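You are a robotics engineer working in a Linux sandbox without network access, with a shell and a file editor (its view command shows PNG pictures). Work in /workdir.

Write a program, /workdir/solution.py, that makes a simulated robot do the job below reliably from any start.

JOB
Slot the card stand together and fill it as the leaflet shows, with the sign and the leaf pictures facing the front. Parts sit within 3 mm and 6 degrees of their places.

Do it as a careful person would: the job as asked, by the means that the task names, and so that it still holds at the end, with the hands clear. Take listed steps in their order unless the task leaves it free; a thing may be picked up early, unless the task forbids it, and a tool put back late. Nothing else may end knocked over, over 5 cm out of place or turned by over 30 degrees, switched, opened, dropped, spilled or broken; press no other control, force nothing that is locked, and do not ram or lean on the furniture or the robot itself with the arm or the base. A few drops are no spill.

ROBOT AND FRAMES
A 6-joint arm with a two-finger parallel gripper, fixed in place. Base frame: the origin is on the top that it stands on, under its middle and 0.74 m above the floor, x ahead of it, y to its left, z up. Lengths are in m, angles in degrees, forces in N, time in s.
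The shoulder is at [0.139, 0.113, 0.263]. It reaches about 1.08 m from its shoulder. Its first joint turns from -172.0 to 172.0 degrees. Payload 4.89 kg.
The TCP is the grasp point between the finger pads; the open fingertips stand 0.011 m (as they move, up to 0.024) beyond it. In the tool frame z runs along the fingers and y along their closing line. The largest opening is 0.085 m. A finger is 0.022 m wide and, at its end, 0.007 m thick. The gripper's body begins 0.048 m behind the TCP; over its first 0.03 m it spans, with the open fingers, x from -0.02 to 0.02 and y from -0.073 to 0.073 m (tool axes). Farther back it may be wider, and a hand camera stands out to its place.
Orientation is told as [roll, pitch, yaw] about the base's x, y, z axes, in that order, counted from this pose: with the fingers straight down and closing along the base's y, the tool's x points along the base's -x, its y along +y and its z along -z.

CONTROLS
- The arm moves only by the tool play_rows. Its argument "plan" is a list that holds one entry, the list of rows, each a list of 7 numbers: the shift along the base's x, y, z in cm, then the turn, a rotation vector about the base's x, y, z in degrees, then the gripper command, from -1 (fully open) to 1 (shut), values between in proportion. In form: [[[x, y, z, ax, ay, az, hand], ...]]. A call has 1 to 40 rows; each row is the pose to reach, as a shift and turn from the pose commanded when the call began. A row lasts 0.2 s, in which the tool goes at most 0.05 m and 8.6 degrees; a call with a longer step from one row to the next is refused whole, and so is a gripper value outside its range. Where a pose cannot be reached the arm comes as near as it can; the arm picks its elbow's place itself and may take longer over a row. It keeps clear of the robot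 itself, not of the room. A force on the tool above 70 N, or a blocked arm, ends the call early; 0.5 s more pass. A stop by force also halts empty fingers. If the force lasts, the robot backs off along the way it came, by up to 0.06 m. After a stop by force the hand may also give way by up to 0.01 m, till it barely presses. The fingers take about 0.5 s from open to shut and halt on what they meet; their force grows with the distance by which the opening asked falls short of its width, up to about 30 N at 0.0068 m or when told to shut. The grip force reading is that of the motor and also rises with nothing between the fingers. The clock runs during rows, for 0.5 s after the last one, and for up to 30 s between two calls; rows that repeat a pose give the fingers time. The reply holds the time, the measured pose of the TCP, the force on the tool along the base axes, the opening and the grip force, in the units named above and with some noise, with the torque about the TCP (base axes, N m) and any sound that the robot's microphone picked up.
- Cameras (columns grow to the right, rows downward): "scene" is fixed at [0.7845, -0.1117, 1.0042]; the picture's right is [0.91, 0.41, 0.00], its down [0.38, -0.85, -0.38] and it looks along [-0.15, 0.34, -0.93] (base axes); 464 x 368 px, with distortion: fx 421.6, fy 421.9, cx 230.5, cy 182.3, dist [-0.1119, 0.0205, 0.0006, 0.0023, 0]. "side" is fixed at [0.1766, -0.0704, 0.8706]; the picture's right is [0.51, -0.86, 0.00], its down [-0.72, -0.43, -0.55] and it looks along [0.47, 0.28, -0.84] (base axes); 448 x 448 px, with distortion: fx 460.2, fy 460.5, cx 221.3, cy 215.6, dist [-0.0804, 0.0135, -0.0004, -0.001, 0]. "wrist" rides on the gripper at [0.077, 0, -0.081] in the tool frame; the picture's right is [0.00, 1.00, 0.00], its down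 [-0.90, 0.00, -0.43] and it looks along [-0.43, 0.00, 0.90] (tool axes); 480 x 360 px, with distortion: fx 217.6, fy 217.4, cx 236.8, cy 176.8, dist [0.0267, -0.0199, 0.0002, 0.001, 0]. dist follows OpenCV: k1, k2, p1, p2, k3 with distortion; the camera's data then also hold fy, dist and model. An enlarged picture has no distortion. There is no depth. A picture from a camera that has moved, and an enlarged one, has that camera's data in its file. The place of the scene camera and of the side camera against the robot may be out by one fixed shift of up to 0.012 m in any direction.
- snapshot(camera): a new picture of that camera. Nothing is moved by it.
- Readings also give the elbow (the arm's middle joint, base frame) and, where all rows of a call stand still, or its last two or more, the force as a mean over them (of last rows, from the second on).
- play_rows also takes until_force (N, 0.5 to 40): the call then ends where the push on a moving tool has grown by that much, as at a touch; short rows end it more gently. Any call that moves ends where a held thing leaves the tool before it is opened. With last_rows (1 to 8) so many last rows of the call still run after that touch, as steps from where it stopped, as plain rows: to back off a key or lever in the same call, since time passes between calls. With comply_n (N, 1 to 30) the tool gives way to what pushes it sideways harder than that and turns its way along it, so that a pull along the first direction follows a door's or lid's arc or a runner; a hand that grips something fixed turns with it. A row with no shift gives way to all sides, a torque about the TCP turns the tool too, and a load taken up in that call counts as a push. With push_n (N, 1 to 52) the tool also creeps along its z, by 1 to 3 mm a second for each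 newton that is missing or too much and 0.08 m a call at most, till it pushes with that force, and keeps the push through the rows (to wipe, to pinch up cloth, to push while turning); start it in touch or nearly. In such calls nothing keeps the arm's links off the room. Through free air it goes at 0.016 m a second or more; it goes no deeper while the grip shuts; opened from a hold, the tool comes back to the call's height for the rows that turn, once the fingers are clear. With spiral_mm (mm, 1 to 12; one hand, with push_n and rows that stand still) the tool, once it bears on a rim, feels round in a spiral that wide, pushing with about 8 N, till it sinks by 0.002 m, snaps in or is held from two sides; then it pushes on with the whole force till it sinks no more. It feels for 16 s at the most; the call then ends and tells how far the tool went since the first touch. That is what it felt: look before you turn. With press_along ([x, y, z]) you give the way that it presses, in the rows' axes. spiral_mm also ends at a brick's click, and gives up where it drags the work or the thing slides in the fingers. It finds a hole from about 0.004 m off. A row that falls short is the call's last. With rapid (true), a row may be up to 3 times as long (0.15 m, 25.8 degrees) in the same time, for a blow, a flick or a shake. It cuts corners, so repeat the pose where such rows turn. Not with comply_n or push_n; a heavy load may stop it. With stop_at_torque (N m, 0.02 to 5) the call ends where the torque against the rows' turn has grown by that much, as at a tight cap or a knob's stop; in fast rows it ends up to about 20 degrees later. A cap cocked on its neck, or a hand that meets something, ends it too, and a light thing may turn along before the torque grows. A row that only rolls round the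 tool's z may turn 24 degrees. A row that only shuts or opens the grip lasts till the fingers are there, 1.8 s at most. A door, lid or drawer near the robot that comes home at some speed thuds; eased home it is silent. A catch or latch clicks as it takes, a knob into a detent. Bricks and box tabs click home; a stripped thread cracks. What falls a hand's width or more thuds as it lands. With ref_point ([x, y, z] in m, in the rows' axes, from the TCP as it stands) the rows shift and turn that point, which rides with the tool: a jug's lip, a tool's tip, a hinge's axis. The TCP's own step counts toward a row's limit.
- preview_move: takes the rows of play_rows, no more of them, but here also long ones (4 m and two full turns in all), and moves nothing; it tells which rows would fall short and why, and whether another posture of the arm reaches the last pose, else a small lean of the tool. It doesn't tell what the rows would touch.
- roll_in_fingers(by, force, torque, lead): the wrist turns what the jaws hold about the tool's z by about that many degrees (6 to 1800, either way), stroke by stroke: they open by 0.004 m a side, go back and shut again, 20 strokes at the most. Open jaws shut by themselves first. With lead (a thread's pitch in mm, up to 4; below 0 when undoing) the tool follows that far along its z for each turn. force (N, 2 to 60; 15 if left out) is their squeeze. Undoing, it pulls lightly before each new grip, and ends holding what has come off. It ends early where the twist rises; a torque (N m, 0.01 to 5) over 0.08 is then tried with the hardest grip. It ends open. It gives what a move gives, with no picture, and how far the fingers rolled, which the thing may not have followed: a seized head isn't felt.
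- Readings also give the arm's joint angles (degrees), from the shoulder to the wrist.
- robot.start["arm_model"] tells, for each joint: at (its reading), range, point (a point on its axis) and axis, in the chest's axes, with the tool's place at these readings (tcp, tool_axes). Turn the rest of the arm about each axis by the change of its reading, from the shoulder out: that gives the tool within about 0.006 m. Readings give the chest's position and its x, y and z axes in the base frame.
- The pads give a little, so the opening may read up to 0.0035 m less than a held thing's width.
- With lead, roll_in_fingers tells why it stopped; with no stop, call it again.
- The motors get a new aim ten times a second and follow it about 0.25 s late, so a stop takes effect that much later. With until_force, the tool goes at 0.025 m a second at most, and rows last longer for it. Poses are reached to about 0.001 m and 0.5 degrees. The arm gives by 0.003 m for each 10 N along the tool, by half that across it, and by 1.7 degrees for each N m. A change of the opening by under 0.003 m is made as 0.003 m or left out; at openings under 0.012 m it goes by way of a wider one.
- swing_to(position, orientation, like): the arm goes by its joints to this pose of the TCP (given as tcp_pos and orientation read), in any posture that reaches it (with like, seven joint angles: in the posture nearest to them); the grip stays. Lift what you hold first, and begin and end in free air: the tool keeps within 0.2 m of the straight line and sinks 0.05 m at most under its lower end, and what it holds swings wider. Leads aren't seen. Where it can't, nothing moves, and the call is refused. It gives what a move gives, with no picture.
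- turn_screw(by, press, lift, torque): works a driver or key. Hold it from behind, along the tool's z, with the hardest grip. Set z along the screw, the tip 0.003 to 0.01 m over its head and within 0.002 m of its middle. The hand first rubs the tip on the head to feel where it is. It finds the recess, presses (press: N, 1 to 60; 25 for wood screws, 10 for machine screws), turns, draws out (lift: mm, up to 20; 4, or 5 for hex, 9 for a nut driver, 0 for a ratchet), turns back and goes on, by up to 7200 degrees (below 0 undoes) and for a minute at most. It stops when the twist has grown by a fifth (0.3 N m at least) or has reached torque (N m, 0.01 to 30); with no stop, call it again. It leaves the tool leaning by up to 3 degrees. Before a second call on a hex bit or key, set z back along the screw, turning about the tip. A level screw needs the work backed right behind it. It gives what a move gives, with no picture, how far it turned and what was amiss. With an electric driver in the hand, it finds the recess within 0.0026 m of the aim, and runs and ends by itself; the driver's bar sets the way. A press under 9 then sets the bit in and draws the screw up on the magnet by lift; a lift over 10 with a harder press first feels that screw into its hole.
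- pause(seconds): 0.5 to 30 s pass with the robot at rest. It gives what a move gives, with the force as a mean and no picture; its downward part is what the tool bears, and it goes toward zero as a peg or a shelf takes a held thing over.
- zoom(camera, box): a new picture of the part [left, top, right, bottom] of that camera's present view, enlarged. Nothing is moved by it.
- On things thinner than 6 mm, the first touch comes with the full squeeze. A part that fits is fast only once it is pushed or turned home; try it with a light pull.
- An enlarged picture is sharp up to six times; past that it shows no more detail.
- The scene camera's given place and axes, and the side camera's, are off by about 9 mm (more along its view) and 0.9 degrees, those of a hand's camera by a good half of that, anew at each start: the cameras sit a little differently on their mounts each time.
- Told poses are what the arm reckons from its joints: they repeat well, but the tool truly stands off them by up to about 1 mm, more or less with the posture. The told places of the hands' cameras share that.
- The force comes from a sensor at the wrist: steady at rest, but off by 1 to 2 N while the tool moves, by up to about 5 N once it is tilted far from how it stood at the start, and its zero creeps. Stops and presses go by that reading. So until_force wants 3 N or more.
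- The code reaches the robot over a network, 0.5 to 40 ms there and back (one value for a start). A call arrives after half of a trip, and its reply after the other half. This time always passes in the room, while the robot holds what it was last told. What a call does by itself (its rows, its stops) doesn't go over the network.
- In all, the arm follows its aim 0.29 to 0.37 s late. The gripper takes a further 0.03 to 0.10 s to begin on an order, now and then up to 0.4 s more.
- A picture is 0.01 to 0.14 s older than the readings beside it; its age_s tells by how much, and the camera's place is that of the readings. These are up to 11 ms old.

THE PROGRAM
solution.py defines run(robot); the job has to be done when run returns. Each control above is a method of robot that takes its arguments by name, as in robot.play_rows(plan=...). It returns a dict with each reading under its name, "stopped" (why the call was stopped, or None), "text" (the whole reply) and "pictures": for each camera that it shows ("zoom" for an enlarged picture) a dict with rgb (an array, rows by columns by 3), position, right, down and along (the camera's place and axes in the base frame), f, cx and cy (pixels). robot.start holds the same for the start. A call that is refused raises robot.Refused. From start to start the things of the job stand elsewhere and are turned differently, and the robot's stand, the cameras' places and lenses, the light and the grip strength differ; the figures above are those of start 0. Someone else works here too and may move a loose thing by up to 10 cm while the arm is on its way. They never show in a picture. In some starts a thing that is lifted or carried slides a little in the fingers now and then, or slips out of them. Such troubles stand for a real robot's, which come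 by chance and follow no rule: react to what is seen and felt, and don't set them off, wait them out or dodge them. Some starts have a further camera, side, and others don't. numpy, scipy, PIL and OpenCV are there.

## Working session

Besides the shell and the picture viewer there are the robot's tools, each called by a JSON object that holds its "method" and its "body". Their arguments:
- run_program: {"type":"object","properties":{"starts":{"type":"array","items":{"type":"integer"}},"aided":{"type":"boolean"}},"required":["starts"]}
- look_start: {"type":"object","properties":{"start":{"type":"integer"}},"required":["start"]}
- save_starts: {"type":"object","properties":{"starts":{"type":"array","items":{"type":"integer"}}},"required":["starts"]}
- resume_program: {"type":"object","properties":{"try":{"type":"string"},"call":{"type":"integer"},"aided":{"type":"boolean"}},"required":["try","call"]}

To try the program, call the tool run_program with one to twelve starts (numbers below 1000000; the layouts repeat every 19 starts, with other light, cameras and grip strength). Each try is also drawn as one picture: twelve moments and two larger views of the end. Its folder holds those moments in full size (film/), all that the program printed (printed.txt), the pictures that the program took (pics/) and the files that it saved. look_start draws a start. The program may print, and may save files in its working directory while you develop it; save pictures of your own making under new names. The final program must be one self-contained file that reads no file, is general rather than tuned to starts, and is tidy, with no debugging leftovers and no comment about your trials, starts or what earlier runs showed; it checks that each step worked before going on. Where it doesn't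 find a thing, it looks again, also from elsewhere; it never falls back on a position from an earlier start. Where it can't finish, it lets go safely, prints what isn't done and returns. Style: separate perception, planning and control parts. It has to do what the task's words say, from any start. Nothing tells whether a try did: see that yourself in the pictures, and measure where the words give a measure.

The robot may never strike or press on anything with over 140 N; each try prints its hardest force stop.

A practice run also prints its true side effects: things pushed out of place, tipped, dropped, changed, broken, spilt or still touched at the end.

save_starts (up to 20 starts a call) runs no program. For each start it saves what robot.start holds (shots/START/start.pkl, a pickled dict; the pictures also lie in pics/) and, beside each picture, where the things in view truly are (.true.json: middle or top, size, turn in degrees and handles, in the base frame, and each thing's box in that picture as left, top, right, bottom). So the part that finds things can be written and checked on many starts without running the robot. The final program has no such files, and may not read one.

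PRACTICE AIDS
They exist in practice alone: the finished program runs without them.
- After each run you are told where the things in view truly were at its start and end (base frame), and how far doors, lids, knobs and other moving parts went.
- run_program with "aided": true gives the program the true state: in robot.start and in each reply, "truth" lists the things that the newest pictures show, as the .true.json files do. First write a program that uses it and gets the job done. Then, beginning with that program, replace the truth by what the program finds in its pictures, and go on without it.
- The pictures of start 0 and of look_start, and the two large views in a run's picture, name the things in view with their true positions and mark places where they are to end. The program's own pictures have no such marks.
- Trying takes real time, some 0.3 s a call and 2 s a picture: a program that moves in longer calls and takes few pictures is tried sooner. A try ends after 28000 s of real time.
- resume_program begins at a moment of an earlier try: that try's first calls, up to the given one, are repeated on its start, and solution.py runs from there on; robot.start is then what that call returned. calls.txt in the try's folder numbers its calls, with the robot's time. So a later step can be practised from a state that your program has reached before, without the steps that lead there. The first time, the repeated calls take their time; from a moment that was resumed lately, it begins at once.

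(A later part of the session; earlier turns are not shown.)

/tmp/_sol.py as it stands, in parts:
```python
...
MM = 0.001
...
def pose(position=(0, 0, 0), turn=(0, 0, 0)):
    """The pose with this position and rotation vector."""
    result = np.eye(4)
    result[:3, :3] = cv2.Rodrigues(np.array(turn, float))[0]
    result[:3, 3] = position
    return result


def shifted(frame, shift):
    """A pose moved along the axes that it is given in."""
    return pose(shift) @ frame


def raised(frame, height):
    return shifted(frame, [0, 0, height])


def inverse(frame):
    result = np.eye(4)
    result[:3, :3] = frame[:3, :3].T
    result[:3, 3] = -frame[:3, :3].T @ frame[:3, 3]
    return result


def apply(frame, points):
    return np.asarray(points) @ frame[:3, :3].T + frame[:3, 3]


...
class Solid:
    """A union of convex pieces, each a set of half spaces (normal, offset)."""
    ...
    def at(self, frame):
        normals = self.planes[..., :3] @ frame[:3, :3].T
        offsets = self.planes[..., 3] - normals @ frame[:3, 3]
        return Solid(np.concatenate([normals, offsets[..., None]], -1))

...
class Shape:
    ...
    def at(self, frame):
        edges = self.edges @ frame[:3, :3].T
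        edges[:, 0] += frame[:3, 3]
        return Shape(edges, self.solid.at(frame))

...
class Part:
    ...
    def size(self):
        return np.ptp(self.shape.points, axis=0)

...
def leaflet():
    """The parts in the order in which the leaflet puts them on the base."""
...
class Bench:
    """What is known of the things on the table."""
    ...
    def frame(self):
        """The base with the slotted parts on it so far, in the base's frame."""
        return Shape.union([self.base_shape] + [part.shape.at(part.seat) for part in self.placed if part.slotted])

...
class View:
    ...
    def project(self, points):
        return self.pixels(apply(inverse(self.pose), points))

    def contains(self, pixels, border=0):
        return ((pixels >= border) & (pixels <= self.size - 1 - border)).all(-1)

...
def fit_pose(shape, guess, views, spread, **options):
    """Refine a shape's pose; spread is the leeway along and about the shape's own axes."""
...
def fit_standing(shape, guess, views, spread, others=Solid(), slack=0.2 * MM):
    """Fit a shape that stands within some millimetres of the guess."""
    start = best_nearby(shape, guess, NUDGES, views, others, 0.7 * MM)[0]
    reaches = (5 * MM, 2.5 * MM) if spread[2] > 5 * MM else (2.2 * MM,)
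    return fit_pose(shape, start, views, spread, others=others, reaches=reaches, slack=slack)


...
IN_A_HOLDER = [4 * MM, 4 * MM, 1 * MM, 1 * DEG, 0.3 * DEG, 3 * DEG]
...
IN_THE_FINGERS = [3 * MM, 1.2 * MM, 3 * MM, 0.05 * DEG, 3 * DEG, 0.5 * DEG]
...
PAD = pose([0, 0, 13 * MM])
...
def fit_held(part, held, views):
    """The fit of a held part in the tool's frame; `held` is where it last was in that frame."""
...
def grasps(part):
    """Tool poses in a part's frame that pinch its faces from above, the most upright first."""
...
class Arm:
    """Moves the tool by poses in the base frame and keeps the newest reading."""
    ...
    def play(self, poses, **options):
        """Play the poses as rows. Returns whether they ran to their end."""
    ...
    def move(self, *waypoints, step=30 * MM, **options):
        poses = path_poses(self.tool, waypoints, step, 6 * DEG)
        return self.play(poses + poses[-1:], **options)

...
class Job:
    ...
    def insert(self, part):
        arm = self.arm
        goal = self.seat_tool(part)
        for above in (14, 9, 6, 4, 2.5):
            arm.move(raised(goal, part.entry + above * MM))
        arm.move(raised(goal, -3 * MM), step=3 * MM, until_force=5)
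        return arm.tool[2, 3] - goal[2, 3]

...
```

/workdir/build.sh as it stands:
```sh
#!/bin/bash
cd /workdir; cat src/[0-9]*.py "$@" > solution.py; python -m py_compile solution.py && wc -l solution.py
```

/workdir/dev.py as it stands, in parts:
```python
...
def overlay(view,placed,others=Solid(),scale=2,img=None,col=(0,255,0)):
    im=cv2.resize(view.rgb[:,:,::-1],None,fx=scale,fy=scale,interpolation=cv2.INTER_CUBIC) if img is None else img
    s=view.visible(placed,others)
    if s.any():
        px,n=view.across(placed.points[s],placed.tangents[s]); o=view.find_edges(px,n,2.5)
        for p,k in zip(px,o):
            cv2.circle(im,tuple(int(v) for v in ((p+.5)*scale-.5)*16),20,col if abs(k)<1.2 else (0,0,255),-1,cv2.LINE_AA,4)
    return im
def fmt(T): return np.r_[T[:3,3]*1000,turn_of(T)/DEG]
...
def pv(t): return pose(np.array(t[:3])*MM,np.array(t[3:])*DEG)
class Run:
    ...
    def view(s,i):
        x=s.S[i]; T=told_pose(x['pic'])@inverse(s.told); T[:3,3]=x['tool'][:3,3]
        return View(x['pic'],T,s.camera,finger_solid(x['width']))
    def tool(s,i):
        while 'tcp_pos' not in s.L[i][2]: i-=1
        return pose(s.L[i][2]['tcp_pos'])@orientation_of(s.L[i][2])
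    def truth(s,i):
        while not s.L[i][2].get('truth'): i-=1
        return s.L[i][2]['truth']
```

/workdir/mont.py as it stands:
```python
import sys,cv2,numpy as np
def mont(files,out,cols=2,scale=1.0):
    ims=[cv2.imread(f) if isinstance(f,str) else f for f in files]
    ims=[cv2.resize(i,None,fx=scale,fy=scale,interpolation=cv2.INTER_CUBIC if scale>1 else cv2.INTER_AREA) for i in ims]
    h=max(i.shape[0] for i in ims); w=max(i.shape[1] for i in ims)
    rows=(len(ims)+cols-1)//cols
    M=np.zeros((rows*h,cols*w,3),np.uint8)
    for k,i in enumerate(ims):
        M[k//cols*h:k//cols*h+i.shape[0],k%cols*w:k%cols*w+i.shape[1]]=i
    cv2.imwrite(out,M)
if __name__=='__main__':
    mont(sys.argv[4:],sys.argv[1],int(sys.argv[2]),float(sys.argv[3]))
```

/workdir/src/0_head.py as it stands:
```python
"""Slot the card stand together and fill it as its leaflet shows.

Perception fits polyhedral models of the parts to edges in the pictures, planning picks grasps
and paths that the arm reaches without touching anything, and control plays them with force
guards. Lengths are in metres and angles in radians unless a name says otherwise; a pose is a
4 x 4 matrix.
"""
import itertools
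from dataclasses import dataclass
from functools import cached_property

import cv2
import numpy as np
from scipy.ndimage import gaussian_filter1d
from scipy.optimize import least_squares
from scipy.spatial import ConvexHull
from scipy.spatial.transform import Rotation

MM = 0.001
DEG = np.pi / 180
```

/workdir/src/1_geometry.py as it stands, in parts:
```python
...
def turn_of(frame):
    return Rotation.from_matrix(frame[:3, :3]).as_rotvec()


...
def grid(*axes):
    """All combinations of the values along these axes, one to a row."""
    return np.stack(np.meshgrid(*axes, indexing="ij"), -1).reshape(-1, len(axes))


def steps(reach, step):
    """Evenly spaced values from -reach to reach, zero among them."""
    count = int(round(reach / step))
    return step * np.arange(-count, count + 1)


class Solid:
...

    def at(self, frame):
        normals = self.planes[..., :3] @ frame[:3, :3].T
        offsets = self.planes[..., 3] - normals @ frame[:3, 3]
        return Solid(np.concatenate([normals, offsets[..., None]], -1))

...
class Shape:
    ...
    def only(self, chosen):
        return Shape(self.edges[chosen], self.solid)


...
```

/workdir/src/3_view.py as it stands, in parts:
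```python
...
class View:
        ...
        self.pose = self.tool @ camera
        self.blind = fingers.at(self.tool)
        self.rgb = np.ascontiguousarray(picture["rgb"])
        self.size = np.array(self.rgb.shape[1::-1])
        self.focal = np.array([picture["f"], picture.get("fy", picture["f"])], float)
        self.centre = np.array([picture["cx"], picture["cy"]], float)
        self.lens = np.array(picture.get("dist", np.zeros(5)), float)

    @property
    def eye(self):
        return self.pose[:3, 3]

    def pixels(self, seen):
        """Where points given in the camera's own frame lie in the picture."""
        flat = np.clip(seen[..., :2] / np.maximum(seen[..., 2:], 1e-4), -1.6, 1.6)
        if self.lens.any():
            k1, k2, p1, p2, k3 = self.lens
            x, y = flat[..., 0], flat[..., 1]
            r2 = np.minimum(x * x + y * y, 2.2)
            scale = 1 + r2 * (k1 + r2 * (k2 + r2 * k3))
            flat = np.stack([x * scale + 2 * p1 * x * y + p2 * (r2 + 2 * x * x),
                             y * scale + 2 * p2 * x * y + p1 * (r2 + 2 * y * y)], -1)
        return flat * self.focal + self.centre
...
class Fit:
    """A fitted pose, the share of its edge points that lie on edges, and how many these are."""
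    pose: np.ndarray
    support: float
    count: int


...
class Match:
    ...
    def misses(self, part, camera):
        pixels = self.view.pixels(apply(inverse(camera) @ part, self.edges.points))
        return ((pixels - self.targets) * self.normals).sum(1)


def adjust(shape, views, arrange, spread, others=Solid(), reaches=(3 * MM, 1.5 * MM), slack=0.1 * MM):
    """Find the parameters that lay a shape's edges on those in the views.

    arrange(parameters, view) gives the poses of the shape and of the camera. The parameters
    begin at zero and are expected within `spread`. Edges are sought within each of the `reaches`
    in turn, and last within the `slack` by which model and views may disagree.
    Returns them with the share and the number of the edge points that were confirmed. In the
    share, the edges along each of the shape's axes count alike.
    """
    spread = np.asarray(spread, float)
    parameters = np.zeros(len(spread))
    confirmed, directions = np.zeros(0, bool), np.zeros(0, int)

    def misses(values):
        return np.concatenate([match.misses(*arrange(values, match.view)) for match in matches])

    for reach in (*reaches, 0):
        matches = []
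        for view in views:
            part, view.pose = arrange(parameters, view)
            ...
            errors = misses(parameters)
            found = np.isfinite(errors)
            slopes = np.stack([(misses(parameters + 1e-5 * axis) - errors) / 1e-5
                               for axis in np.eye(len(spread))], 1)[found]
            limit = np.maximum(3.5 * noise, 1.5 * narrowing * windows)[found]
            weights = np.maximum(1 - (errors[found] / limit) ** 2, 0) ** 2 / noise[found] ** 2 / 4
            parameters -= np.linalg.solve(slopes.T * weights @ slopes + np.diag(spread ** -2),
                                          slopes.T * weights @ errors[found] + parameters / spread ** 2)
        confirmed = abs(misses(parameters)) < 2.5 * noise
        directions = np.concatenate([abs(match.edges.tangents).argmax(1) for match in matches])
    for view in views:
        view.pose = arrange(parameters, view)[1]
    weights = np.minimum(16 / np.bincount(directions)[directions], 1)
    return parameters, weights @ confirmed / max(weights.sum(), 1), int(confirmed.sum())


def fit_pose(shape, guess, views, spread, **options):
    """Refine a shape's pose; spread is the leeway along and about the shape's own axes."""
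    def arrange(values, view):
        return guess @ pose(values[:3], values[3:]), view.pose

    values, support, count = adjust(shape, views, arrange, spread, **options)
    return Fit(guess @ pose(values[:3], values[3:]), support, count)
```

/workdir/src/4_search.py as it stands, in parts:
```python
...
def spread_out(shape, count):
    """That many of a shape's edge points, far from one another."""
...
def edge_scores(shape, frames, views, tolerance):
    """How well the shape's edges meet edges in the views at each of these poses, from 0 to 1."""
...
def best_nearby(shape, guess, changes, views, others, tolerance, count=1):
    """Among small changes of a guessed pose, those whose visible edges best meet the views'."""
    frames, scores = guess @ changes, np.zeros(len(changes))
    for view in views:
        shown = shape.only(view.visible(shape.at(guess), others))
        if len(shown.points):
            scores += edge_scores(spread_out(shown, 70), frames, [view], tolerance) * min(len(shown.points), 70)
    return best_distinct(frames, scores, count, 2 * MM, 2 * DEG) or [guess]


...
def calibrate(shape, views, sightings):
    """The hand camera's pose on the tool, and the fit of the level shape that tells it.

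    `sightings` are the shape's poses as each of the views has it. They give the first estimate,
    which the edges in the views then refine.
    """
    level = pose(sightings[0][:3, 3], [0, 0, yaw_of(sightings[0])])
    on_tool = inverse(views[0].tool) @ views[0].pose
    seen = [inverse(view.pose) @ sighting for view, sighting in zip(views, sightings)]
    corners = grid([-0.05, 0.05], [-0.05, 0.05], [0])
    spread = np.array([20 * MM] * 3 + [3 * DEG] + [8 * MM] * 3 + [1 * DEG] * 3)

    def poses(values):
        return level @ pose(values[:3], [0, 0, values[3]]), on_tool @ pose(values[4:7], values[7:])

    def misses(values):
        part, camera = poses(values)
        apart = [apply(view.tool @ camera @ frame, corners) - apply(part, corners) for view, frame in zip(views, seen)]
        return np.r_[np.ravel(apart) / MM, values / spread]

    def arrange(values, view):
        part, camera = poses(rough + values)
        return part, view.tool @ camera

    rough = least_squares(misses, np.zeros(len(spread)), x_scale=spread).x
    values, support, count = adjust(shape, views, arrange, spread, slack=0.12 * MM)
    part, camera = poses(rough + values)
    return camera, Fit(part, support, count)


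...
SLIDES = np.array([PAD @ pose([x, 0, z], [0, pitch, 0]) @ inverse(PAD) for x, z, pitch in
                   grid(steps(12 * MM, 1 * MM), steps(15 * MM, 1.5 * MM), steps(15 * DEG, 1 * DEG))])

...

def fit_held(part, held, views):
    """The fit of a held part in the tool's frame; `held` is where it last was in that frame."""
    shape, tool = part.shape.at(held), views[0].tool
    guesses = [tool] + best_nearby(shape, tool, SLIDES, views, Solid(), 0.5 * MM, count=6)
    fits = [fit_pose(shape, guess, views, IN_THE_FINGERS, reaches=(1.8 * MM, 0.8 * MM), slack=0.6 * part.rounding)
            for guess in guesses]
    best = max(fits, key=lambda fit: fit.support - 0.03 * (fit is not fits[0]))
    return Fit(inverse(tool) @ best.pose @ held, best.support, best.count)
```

```bash
cd /workdir && cat > t18.py <<'E'
from dev import *
R=Run('011_start17'); b=Bench(); b.base=R.base; p=b.parts[0]
v=R.view(22); f=fit_standing(p.exposed,R.base@pv([-135,-22,0,0,0,90]),[v],IN_A_HOLDER,Solid(),p.rounding); print(fmt(inverse(R.base)@f.pose),f.support)
ims=[overlay(v,p.shape.at(f.pose),scale=1.4)]
G=next(grasps(p)); vs=[R.view(30),R.view(31)]
h=fit_held(p,inverse(G),vs); print(fmt(G@h.pose),h.support)
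ims+=[overlay(v,p.shape.at(v.tool@h.pose),scale=1.4) for v in vs]
v=R.view(29); ims.append(overlay(v,p.shape.at(v.tool@h.pose),scale=1.4))
mont(ims,'pics/o.png',2)
E
python t18.py
```

```text
[-134.58  -23.79    0.72   -0.21    0.22   90.11] 0.8099415204678363
[ 0.03  0.19 -0.9   0.   -0.29  0.04] 0.8394886363636364
```

View /workdir/pics/o.png

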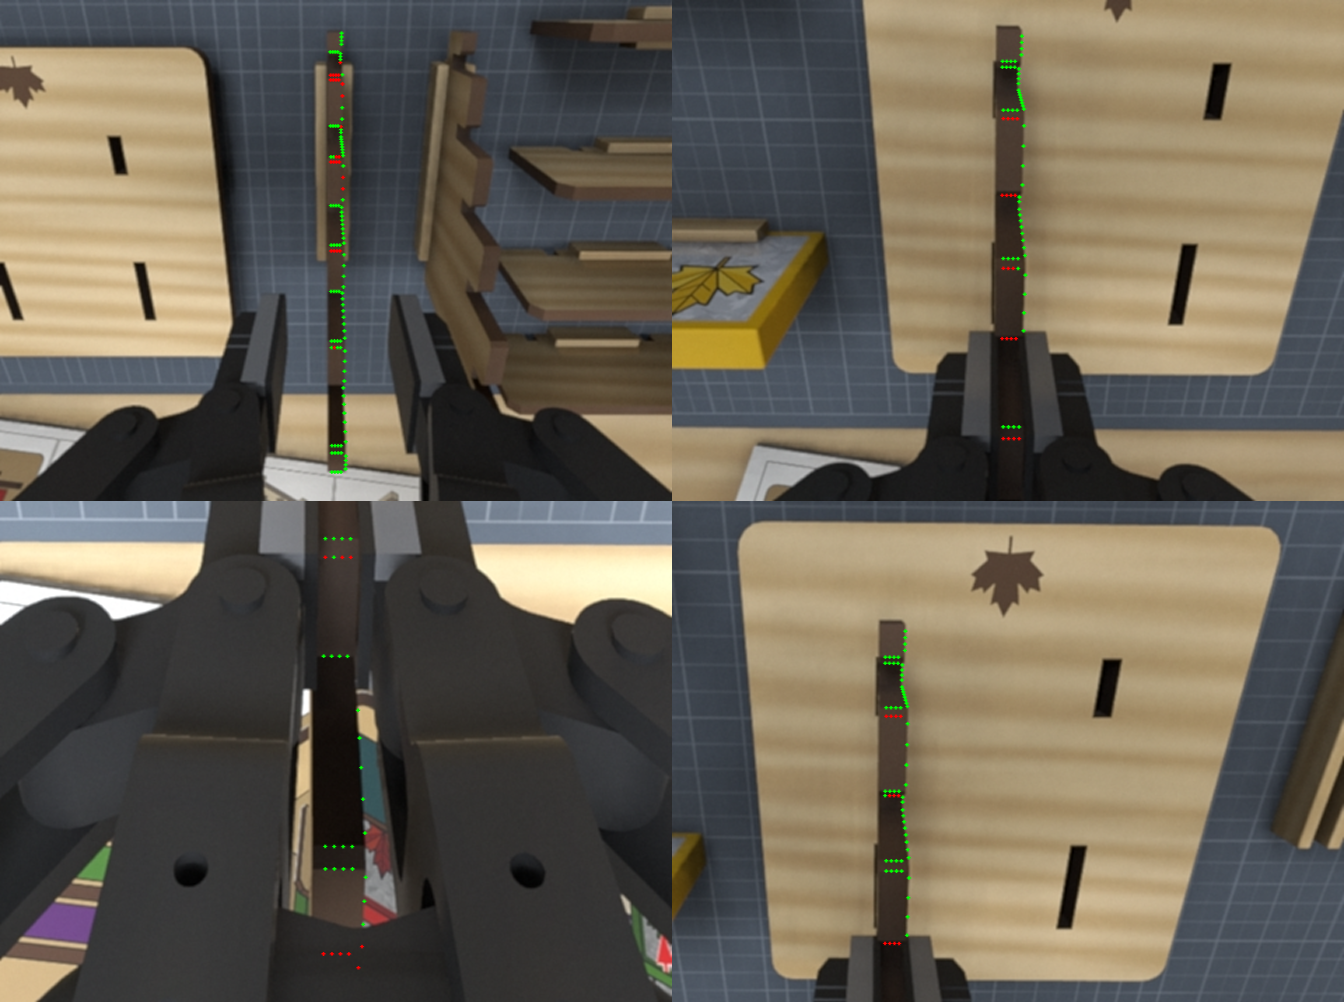

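```bash
cd /workdir && cat > x1.py <<'E'

def run(robot):
    arm=Arm(robot); arm.opening=0
    seat=raised(arm.tool,-9.65*MM)
    def show(tag): 
        d=(arm.tool-seat)[:3,3]*1000; print(tag,d.round(1),arm.reading['force'],arm.reading['moment'],(arm.reading['stopped'] or '')[:90])
    def approach(dx,dy=0):
        g=shifted(seat,[dx*MM,dy*MM,0]); 
        arm.move(raised(arm.tool,3*MM),step=3*MM); arm.move(raised(g,16*MM),step=4*MM); arm.move(raised(g,14*MM)); return g
    for dx in (0,-.5,-1,-1.5,-2,-1,0,.5,1,1.5,2):
        g=approach(dx); arm.move(raised(g,-3*MM),step=2*MM,until_force=5); show(f'plain {dx}')
    for dx in (0,1.5,-2.5):
        g=approach(dx); arm.move(raised(g,-3*MM),step=2*MM,until_force=5); show(f'plain {dx}')
        arm.play([arm.tool]*3,push_n=10); show('  push10')
        arm.play([arm.tool]*3,push_n=10,spiral_mm=3); show('  spiral'); print(arm.reading['text'].split('chest axes')[1][60:])
E
./build.sh x1.py
```

```text
1298 solution.py
```

{"method": "resume_program", "body": {"try": "011_start9", "call": 113, "aided": true}}

```text
start 9: the program ran to its end; ended at 332 s after 62 calls; force stops 0; side effects: stand rail2 is still touched; picture: runs/012_start9/film.png
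truly, at the start (base frame, m): stand base middle [0.76, 0.23, 0.024], turned 0.0 degrees; stepped side middle [0.625, 0.208, 0.075], turned 0.0 degrees; stepped side middle [0.57, 0.208, 0.075], turned 0.0 degrees; sign rail middle [0.465, 0.082, 0.039], turned 0.0 degrees; plain rail middle [0.465, 0.142, 0.039], turned 0.0 degrees; plain rail middle [0.465, 0.202, 0.039], turned 0.0 degrees; plain rail middle [0.465, 0.262, 0.039], turned 0.0 degrees; plain rail middle [0.465, 0.322, 0.039], turned 0.0 degrees; red card box middle [1.065, 0.137, 0.048], turned 0.0 degrees; yellow card box middle [0.925, 0.267, 0.048], turned 0.0 degrees; green card box middle [0.925, 0.137, 0.048], turned 0.0 degrees; purple card box middle [1.065, 0.267, 0.048], turned 0.0 degrees
truly, at the end (base frame, m): stand base middle [0.762, 0.23, 0.024], turned 1.0 degrees; stepped side middle [0.795, 0.238, 0.094], turned 1.0 degrees; stepped side middle [0.723, 0.236, 0.094], turned 1.0 degrees; sign rail middle [0.762, 0.185, 0.07], turned 1.0 degrees; plain rail middle [0.761, 0.211, 0.09], turned 1.0 degrees; plain rail middle [0.757, 0.236, 0.118], turned 2.0 degrees; plain rail middle [0.465, 0.262, 0.039], turned 0.0 degrees; plain rail middle [0.465, 0.322, 0.039], turned 0.0 degrees; red card box middle [1.065, 0.136, 0.048], turned 0.0 degrees; yellow card box middle [0.925, 0.267, 0.048], turned 0.0 degrees; green card box middle [0.925, 0.137, 0.048], turned 0.0 degrees; purple card box middle [1.065, 0.266, 0.048], turned 0.0 degrees; grey project board middle [0.76, 0.207, 0.014], turned 0.0 degrees; card stand leaflet middle [0.855, 0.509, 0.133], turned -7.0 degrees
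stopped in row 10: the force on the tool changed by as much as was asked; the commanded po
plain -0.5 [ 0.6  0.3 -0. ] [-0.2, 0.0, 0.7] [0.08, -0.05, -0.01] stopped in row 10: the force on the tool changed by as much as was asked; the commanded po
plain -1 [-0.6  0.2  0. ] [0.0, 0.2, 0.5] [0.1, -0.07, -0.03] stopped in row 10: the force on the tool changed by as much as was asked; the commanded po
plain -1.5 [-0.5  0.  -0. ] [0.1, 0.1, 0.5] [0.07, -0.08, -0.01] stopped in row 10: the force on the tool changed by as much as was asked; the commanded po
plain -2 [-1.3  0.1  8. ] [-0.2, -0.3, 0.8] [0.1, -0.1, -0.02] stopped in row 6: the force on the tool changed by as much as was asked; the commanded pos
plain -1 [-0.4 -0.1 -0. ] [0.1, -0.2, 0.3] [0.01, -0.04, 0.02] stopped in row 10: the force on the tool changed by as much as was asked; the commanded po
plain 0 [ 0.7  0.7 -0. ] [-0.4, 0.0, 0.3] [0.01, -0.04, -0.01] stopped in row 10: the force on the tool changed by as much as was asked; the commanded po
plain 0.5 [1.  0.3 0. ] [-0.3, -0.1, 0.2] [0.03, -0.03, 0.01] stopped in row 10: the force on the tool changed by as much as was asked; the commanded po
plain 1 [2.1 0.2 0.4] [-0.4, -0.1, 0.8] [0.01, -0.05, 0.01] stopped in row 10: the force on the tool changed by as much as was asked; the commanded po
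plain 1.5 [1.6 0.1 0.4] [-0.1, 0.5, 0.8] [0.04, -0.05, -0.02] stopped in row 10: the force on the tool changed by as much as was asked; the commanded po
plain 2 [2.7 0.1 8.3] [0.0, 0.0, 0.7] [-0.02, -0.01, 0.0] stopped in row 6: the force on the tool changed by as much as was asked; the commanded pos
plain 0 [ 0.3  0.  -0.3] [0.0, 0.4, 0.4] [-0.05, 0.0, -0.01] stopped in row 10: the force on the tool changed by as much as was asked; the commanded po
  push10 [ 1.2  0.3 -0.3] [-1.7, 0.1, 11.9] [-0.07, 0.13, 0.0] 
  spiral [ 1.3  1.4 -0.3] [-1.3, -5.1, 7.8] [-0.2, 0.07, 0.05] 
, 1.0]]
plain 1.5 [ 2.   0.6 -0.3] [-0.6, 0.4, 0.1] [-0.05, -0.1, 0.01] stopped in row 10: the force on the tool changed by as much as was asked; the commanded po
  push10 [ 2.3  0.5 -0.5] [-2.0, 0.3, 13.0] [-0.07, -0.06, 0.0] 
  spiral [ 2.6  1.7 -0.5] [-1.5, -4.6, 8.1] [-0.24, 0.04, 0.07] 
, 1.0]]
plain -2.5 [-2.3  0.6  7.3] [0.0, 1.4, -0.1] [-0.07, -0.06, 0.03] stopped in row 7: the force on the tool changed by as much as was asked; the commanded pos
  push10 [-2.   0.8  7.3] [-0.4, 2.1, 10.9] [0.01, -0.07, 0.02] 
  spiral [-4.4 -0.3  7.3] [0.9, 3.5, 7.8] [0.02, -0.09, -0.28] 
, 1.0]]
```

```bash
cd /workdir && cat > heldset.py <<'E'
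from dev import *
import re
def cases(run):
    R=Run(run); P={p.name:p for p in leaflet()}
    for blk in R.trace.split('== ')[1:]:
        m=re.match(r'([a-z 0-9]+?) \[(.*?)\] (\d+)\n(?:.*\n)*?\[(\d+)\]   held \S+ (\d)',blk)
        if not m: continue
        name,g,lean,i,n=m.groups(); p=P[name]; i=int(i); n=int(n)
        g=np.array(g.split(),float)
        G=min([x for x in grasps(p)],key=lambda x:np.linalg.norm(x[:3,3]*1000-g))
        yield R,p,G,i,[R.view(k) for k in range(i-n+1,i+1)]
def true_centre(R,i,p,tool):
    t=[x for x in R.truth(i) if x['name'][-4:]==p.name.rstrip(' 0123456789')[-4:]]
    x=min(t,key=lambda x:np.linalg.norm(np.array(x['centre'])-tool[:3,3]+[0,0,.03]))
    return x
E
cat > t19.py <<'E'
from heldset import *
ims=[]
for run,nm in (('011_start15','plain rail 4'),('011_start12','left stepped side'),('011_start7','plain rail 3'),('011_start12','yellow card box')):
    for R,p,G,i,vs in cases(run):
        if p.name!=nm: continue
        f=fit_held(p,inverse(G),vs); t=true_centre(R,i,p,vs[0].tool)
        print(run,nm,fmt(G@f.pose),round(f.support,2),'err',(apply(vs[0].tool@f.pose,[0,0,p.size[2]/2])-t['centre'])*1000,t['tilt'],t['foot_top_z'])
        ims+=[overlay(v,p.shape.at(v.tool@f.pose),scale=.75) for v in vs]
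mont(ims,'pics/o.png',4)
E
python t19.py
```

```text
011_start15 plain rail 4 [-0.16 -0.58 -7.11 -0.   -0.   -0.07] 0.98 err [-0.21 -0.33  0.  ] 0 [0.163, 0.224]
011_start12 left stepped side [ 17.41   0.4  -11.95   0.01  -4.48  -0.01] 0.54 err [-0.87 10.99 16.07] 2 [0.028, 0.165]
011_start7 plain rail 3 [-0.03 -0.13 -0.3  -0.    0.18 -0.13] 0.97 err [ 0.4  -0.35  0.32] 0 [0.152, 0.212]
011_start12 yellow card box [-0.2   0.45 -3.26  0.02  0.34 -0.26] 1.0 err [ 0.32  0.59 -2.18] 1 [0.158, 0.237]
```

View /workdir/pics/o.png

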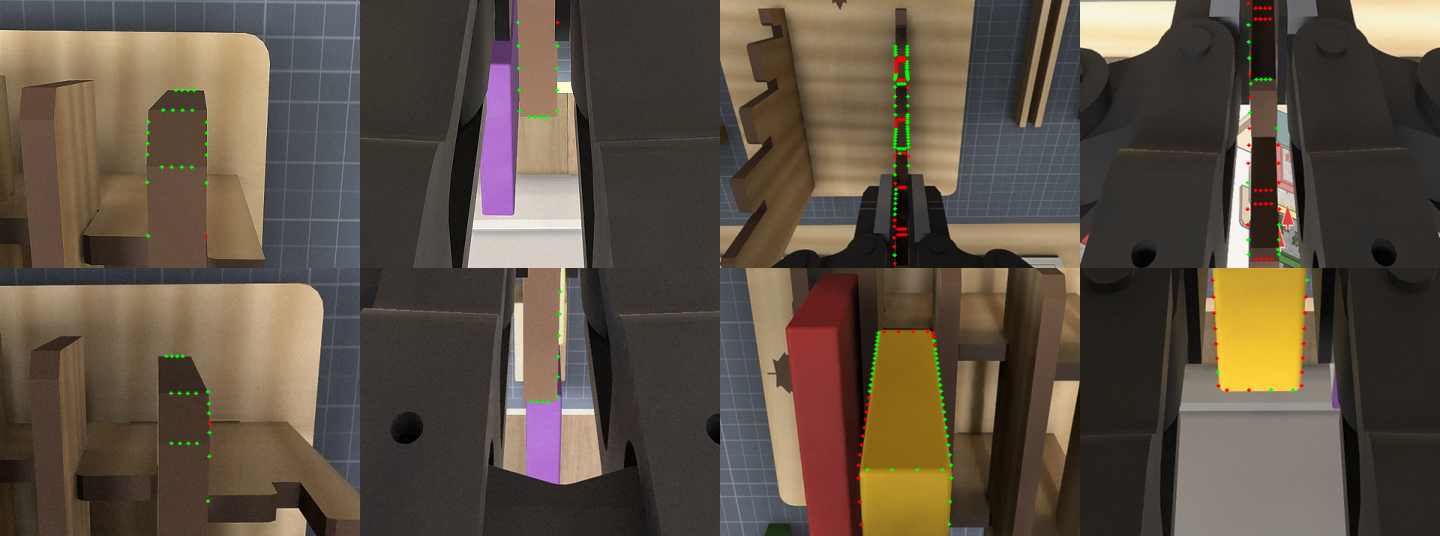

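```bash
cd /workdir && python - <<'E'
from heldset import *
R=Run('011_start12'); print(R.trace.split('== ')[2][:1200])
for R,p,G,i,vs in cases('011_start12'):
    if p.name=='left stepped side':
        for k in range(i-6,i+14):
            n,a,r=R.L[k]
            print(k,n,r.get('tcp_pos'),r.get('force'),r.get('width'),[(x['centre'],x['tilt'],x['foot_top_z']) for x in r.get('truth') or [] if 'side' in x['name']] if n=='zoom' else '')
E
```

```text
left stepped side [10.  0. 82.] 0
[61]     fit pick 0.91/188
[65]   picked w 0.0059 [-0.86  1.08  1.5   0.04  0.27  0.2 ]
[70]   held 0.63/97 2 [  3.11   0.22 -19.91   0.01  -7.99  -0.1 ]
[70]   stand 0 0.96/241 [ 0.1  -0.66 -0.02 -0.06 -0.12 -0.05]
[76]   insert 0.0029272392995199625 [-1.75  2.18  3.13  0.5   0.52 -0.14] [0.1, -0.4, -1.5]
[80]   held 0.80/125 2 [2.51 0.34 6.31 0.01 4.99 0.23]
[80]   stand 0 0.94/264 [-1.83  0.05  0.07 -0.03 -0.11 -0.11]
[86]   insert -0.00012524525402286824 [ 0.29  0.2  -0.16 -0.19 -0.19 -0.1 ] [-0.9, 0.8, 0.3]
[88] 
64 play_rows [0.5684, 0.2171, 0.0913] [0.1, 0.5, 0.0] 0.0301 
65 play_rows [0.5693, 0.2172, 0.0915] [1.3, 0.1, -0.1] 0.0059 
66 play_rows [0.5689, 0.2169, 0.1158] [-0.2, 0.0, -0.6] 0.0059 
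67 play_rows [0.7236, 0.2477, 0.1412] [-0.3, 1.0, 0.2] 0.0059 
68 zoom None None None [([0.796, 0.237, 0.094], 0, [0.028, 0.16]), ([0.724, 0.239, 0.097], 2, [0.028, 0.165])]
69 zoom None None None [([0.796, 0.237, 0.094], 0, [0.028, 0.16]), ([0.724, 0.239, 0.097], 2, [0.028, 0.165])]
70 zoom None None None [([0.796, 0.237, 0.094], 0, [0.028, 0.16]), ([0.724, 0.239, 0.097], 2, [0.028, 0.165])]
71 play_rows [0.7243, 0.2574, 0.153] [-0.6, 0.0, -1.0] 0.0059 
72 play_rows [0.7245, 0.2583, 0.1496] [0.1, -0.1, 2.7] 0.0059 
73 play_rows [0.7248, 0.2583, 0.1494] [-0.4, 0.7, 11.3] 0.0059 
74 play_rows [0.7252, 0.259, 0.1482] [-0.2, 3.1, 21.0] 0.0059 
75 play_rows [0.7247, 0.2578, 0.1415] [-0.7, 3.2, 22.3] 0.0059 
76 play_rows [0.7229, 0.2571, 0.1309] [0.1, -0.4, -1.5] 0.0059 
77 play_rows [0.7231, 0.2572, 0.1599] [-1.0, 0.0, -1.1] 0.0059 
78 zoom None None None [([0.794, 0.237, 0.094], 0, [0.028, 0.16]), ([0.723, 0.244, 0.132], 5, [0.06, 0.203])]
79 zoom None None None [([0.794, 0.237, 0.094], 0, [0.028, 0.16]), ([0.723, 0.244, 0.132], 5, [0.06, 0.203])]
80 zoom None None None [([0.794, 0.237, 0.094], 0, [0.028, 0.16]), ([0.723, 0.244, 0.132], 5, [0.06, 0.203])]
81 play_rows [0.7236, 0.2471, 0.1482] [-0.4, 0.5, -0.3] 0.0059 
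82 play_rows [0.7221, 0.2475, 0.1428] [-0.3, 0.2, 0.3] 0.0059 
83 play_rows [0.7222, 0.2474, 0.1396] [-0.5, 0.1, -0.3] 0.0059 
```

```bash
cd /workdir && cat > t20.py <<'E'
from heldset import *
import sys,time,glob
from multiprocessing import Pool
if len(sys.argv)>1: exec(open(sys.argv[1]).read())
def job(run):
    rng=np.random.default_rng(1); out=[]
    for R,p,G,i,vs in cases(run):
        if p.name in('plain rail 1','plain rail 3','green card box','yellow card box'): continue
        H=inverse(G); tool=vs[0].tool
        f0=fit_pose(p.shape.at(H),tool,vs,IN_THE_FINGERS,reaches=(2.5*MM,1.2*MM,.8*MM),slack=.6*p.rounding); T=inverse(tool)@f0.pose@H
        t=true_centre(R,i,p,tool)
        if f0.support<.75 or abs(apply(tool@T,[0,0,p.size[2]/2])-t['centre']).max()>1.6*MM: continue
        for k in range(2):
            down=tool[2,:3]*-1; z=rng.uniform(0,30 if 'side' in p.name else 18)*k; a=rng.normal(0,4)*k
            S=pose((down*z+[rng.normal(0,1.3),0,0])*MM)@PAD@pv([0,0,0,0,a,0])@inverse(PAD)
            t0=time.time(); f=fit_held(p,centred(inverse(S)@T),vs); e=fmt(inverse(T)@f.pose)
            out.append((p.name[-4:] if 'rail' not in p.name else 'rail',run,i,k,e[0],e[2],e[4],f.support,f0.support,time.time()-t0))
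    return out
def centred(h): return Job.centred(None,h)
runs=[os.path.basename(r) for r in sorted(glob.glob('runs/01[01]_*'))]
with Pool(2) as P: out=sum(P.map(job,runs,1),[])
for kind in('side','rail',' box'):
    for k in(0,1):
        o=[r for r in out if r[0]==kind and r[3]==k]; bad=[r for r in o if abs(r[4])>.8 or abs(r[5])>1.5 or abs(r[6])>1.2]
        print(kind,k,len(bad),'/',len(o),'t',round(np.mean([r[9] for r in o]),2),' '.join(f'{r[1][2:].replace("_start",":")}#{r[2]}({r[4]:.0f},{r[5]:.0f},{r[6]:.0f}|{r[7]:.2f}v{r[8]:.2f})' for r in bad[:6]))
E
time python t20.py
```

```text
side 0 3 / 27 t 0.98 0:2#39(2,-0,-1|0.86v0.80) 1:12#51(2,-1,-1|0.81v0.77) 1:9#31(2,-0,-1|0.79v0.76)
side 1 16 / 27 t 0.73 0:1#51(2,8,-4|0.56v0.80) 0:2#39(3,7,-4|0.68v0.80) 0:3#70(2,12,-6|0.59v0.81) 0:4#51(3,14,-6|0.57v0.85) 0:5#51(-2,25,3|0.45v0.87) 0:6#51(1,3,-1|0.73v0.88)
rail 0 0 / 34 t 0.63 
rail 1 11 / 34 t 0.36 0:3#185(3,4,-8|0.95v0.95) 0:5#127(-1,-1,-4|0.86v1.00) 0:5#179(-0,5,-0|0.97v1.00) 0:6#199(-0,8,-1|0.68v0.96) 1:10#107(-0,2,-0|0.93v0.93) 1:10#145(-0,4,-0|0.98v1.00)
 box 0 0 / 14 t 0.84 
 box 1 2 / 14 t 0.55 0:1#218(2,-2,-2|0.91v1.00) 1:5#200(-3,2,1|0.89v1.00)
real	0m54.408s
user	1m42.713s
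sys	0m2.064s
```

```bash
cd /workdir && python - <<'E'
import re
p='src/3_view.py'; s=open(p).read()
s=s.replace('''    """A fitted pose, the share of its edge points that lie on edges, and how many these are."""
    pose: np.ndarray
    support: float
    count: int
''','''    """A fitted pose and how well the pictures bear it out."""
    pose: np.ndarray
    support: float  # the share of the visible edge points that lie on edges
    count: int  # how many these are
    merit: float  # grows with each point that lies closely on an edge, falls with each that doesn't

    @classmethod
    def judged(cls, frame, errors, directions):
        """The fit with these errors, in units of their noise. Each direction of edge counts alike."""
        errors = np.nan_to_num(abs(errors), nan=9)
        weights = np.minimum(16 / np.bincount(directions)[directions], 1)
        return cls(frame, weights @ (errors < 2.5) / max(weights.sum(), 1), int((errors < 2.5).sum()),
                   weights @ (np.exp(-errors ** 2 / 4) - 0.4))
''')
s=s.replace('''    Returns them with the share and the number of the edge points that were confirmed. In the
    share, the edges along each of the shape's axes count alike.
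''','''    Returns the parameters and the fit.
''')
s=s.replace("confirmed, directions = np.zeros(0, bool), np.zeros(0, int)","left, directions = np.zeros(0), np.zeros(0, int)")
s=s.replace("confirmed = abs(misses(parameters)) < 2.5 * noise","left = misses(parameters) / noise")
s=s.replace('''        directions = np.concatenate([abs(match.edges.tangents).argmax(1) for match in matches])
    for view in views:
        view.pose = arrange(parameters, view)[1]
    weights = np.minimum(16 / np.bincount(directions)[directions], 1)
    return parameters, weights @ confirmed / max(weights.sum(), 1), int(confirmed.sum())
''','''        directions = np.concatenate([match.edges.directions for match in matches])
    for view in views:
        part, view.pose = arrange(parameters, view)
    return parameters, Fit.judged(part, left, directions)
''')
s=s.replace('''    values, support, count = adjust(shape, views, arrange, spread, **options)
    return Fit(guess @ pose(values[:3], values[3:]), support, count)
''','''    return adjust(shape, views, arrange, spread, **options)[1]
''')
open(p,'w').write(s)
p='src/1_geometry.py'; s=open(p).read()
s=s.replace('''    def at(self, frame):
        edges = self.edges @ frame''','''    @property
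    def directions(self):
        """The axis that each point's edge runs most nearly along."""
        return abs(self.tangents).argmax(1)

    def at(self, frame):
        edges = self.edges @ frame''')
open(p,'w').write(s)
p='src/4_search.py'; s=open(p).read()
s=s.replace('''        if len(shown.points):
            scores += edge_scores(spread_out(shown, 70), frames, [view], tolerance) * min(len(shown.points), 70)
''','''        for direction in set(shown.directions):
            probes = spread_out(shown.only(shown.directions == direction), 30)
            scores += edge_scores(probes, frames, [view], tolerance) * min(len(probes.points), 16)
''')
s=s.replace('''    values, support, count = adjust(shape, views, arrange, spread, slack=0.12 * MM)
    part, camera = poses(rough + values)
    return camera, Fit(part, support, count)
''','''    values, fit = adjust(shape, views, arrange, spread, slack=0.12 * MM)
    return poses(rough + values)[1], fit
''')
s=s.replace('''grid(steps(12 * MM, 1 * MM), steps(15 * MM, 1.5 * MM), steps(15 * DEG, 1 * DEG))])''','''grid(steps(7 * MM, 1 * MM), steps(3 * MM, 1.5 * MM), steps(15 * DEG, 1 * DEG))])''')
s=s[:s.index('def fit_held')]+'''def fit_held(part, held, views):
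    """The fit of a held part in the tool's frame; `held` is where it last was in that frame."""
    shape, tool = part.shape.at(held), views[0].tool
    guesses = [tool]
    for sag in np.arange(0, 32 * MM, 7.5 * MM):
        guesses += best_nearby(shape, raised(tool, -sag), SLIDES, views, Solid(), 0.5 * MM, count=4)
    fits = [fit_pose(shape, guess, views, IN_THE_FINGERS, reaches=(1.8 * MM, 0.8 * MM), slack=0.6 * part.rounding)
            for guess in guesses]

    def credit(fit):
        slide = inverse(tool @ PAD) @ fit.pose @ PAD
        sag = -(tool[:3, :3] @ slide[:3, 3])[2]
        askew = np.sqrt(max(slide[:3, 3] @ slide[:3, 3] - max(sag, 0) ** 2, 0))
        return fit.merit - 0.5 * np.log1p(np.array([sag / (2 * MM), askew / MM, turn_of(slide)[1] / DEG]) ** 2).sum()

    best = max(fits, key=credit)
    return replace(best, pose=inverse(tool) @ best.pose @ held)
'''
open(p,'w').write(s)
p='src/0_head.py'; s=open(p).read()
s=s.replace("from dataclasses import dataclass","from dataclasses import dataclass, replace")
open(p,'w').write(s)
E
time python t20.py
```

```text
side 0 3 / 27 t 1.36 0:2#39(2,-1,-1|0.86v0.80) 1:12#51(2,-1,-1|0.81v0.77) 1:9#31(2,-0,-1|0.79v0.76)
side 1 4 / 27 t 1.02 0:1#51(2,2,-4|0.68v0.80) 0:2#39(2,-1,-1|0.86v0.80) 1:12#51(2,-1,-1|0.81v0.77) 1:9#31(7,1,-6|0.69v0.76)
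rail 0 0 / 34 t 0.78 
rail 1 3 / 34 t 0.57 0:3#185(-0,5,-0|0.90v0.95) 0:5#179(-0,2,-0|1.00v1.00) 1:12#183(4,6,-5|0.74v0.88)
 box 0 0 / 14 t 0.97 
 box 1 1 / 14 t 0.7 1:10#164(2,-2,-2|0.91v0.98)
real	1m12.002s
user	2m17.828s
sys	0m1.601s
```

```bash
cd /workdir && cat > t21.py <<'E'
from heldset import *
import matplotlib; matplotlib.use('Agg'); import matplotlib.pyplot as plt
fig,ax=plt.subplots(4,1,figsize=(14,9)); k=0
for run,ii in (('010_start2',39),('011_start12',51),('011_start9',31),('011_start10',31)):
    for R,p,G,i,vs in cases(run):
        if i!=ii: continue
        f=fit_held(p,inverse(G),vs); print(fmt(G@f.pose),f.support)
        T=vs[0].tool@f.pose
        for v in vs:
            # sample along the outline
            eye=apply(inverse(T),v.eye)
            o=[(-70,32)]
            for l in range(5):
                fr=-53+26*l-3.35; bk=fr+6.7; lo=32+20*l
                o+=[(fr-1.5,lo),(fr,lo-1.5),(bk,lo+18.5),(bk+1.5,lo+20)]
            o=np.array(o+[(65,132),(70,132)])*MM; o=np.insert(o,1,[-.065,.032],0)
            ang=lambda q:np.degrees(np.arctan2(q[:,0]-eye[0],eye[2]-q[:,1]))
            t=np.linspace(0,len(o)-1,3000); q=np.c_[np.interp(t,range(len(o)),o[:,0]),np.interp(t,range(len(o)),o[:,1])]
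            px=np.stack([v.project(apply(T,np.c_[q[:,0],q[:,0]*0+y*MM,q[:,1]])) for y in(-1.5,-.75,0,.75,1.5)]).astype(np.float32)
            val=cv2.remap(v.rgb,px,None,cv2.INTER_LINEAR).mean((0,2)); ok=v.contains(px[2],1)
            a=ang(q); od=np.argsort(a[ok]); ax[k].plot(a[ok][od],val[ok][od],lw=.8)
        for j,a in enumerate(ang(o[1:-1])): ax[k].axvline(a,c='k' if j==0 else 'rmgb'[(j-1)%4],lw=.5)
        ax[k].set_ylim(0,140); k+=1
plt.tight_layout(); plt.savefig('pics/o.png',dpi=95)
E
python t21.py
```

```text
Traceback (most recent call last):
  File "/workdir/t21.py", line 2, in <module>
    import matplotlib; matplotlib.use('Agg'); import matplotlib.pyplot as plt
    ^^^^^^^^^^^^^^^^^
ModuleNotFoundError: No module named 'matplotlib'
```

```bash
cd /workdir && python - <<'E'
s=open('t21.py').read()
s=s.replace("import matplotlib; matplotlib.use('Agg'); import matplotlib.pyplot as plt\nfig,ax=plt.subplots(4,1,figsize=(14,9)); k=0","im=np.full((720,1400,3),255,np.uint8); k=0; X=lambda a:(np.asarray(a)+6)*1400/84")
s=s.replace("ax[k].plot(a[ok][od],val[ok][od],lw=.8)","cv2.polylines(im,[np.c_[X(a[ok][od]),180*(k+1)-np.minimum(val[ok][od],140)*1.25].astype(np.int32)],False,(0,0,0),1)")
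s=s.replace("ax[k].axvline(a,c='k' if j==0 else 'rmgb'[(j-1)%4],lw=.5)","cv2.line(im,(int(X(a)),180*k+5),(int(X(a)),180*k+175),(0,200,200) if j==0 else [(0,0,255),(255,0,255),(0,180,0),(255,0,0)][(j-1)%4],1)")
s=s.replace("ax[k].set_ylim(0,140); k+=1","k+=1").replace("plt.tight_layout(); plt.savefig('pics/o.png',dpi=95)","cv2.imwrite('pics/o.png',im)")
open('t21.py','w').write(s)
E
python t21.py
```

```text
[ 1.86 -0.07 -1.19  0.02 -0.47  0.19] 0.8575207860922146
[ 1.85  0.56 -1.   -0.01 -0.61 -0.19] 0.8077740711669282
[ 2.04  0.74 -1.01 -0.   -0.33 -0.34] 0.804265565875473
[ 1.21  0.72 -0.92  0.   -0.28 -0.02] 0.8893982694292291
```

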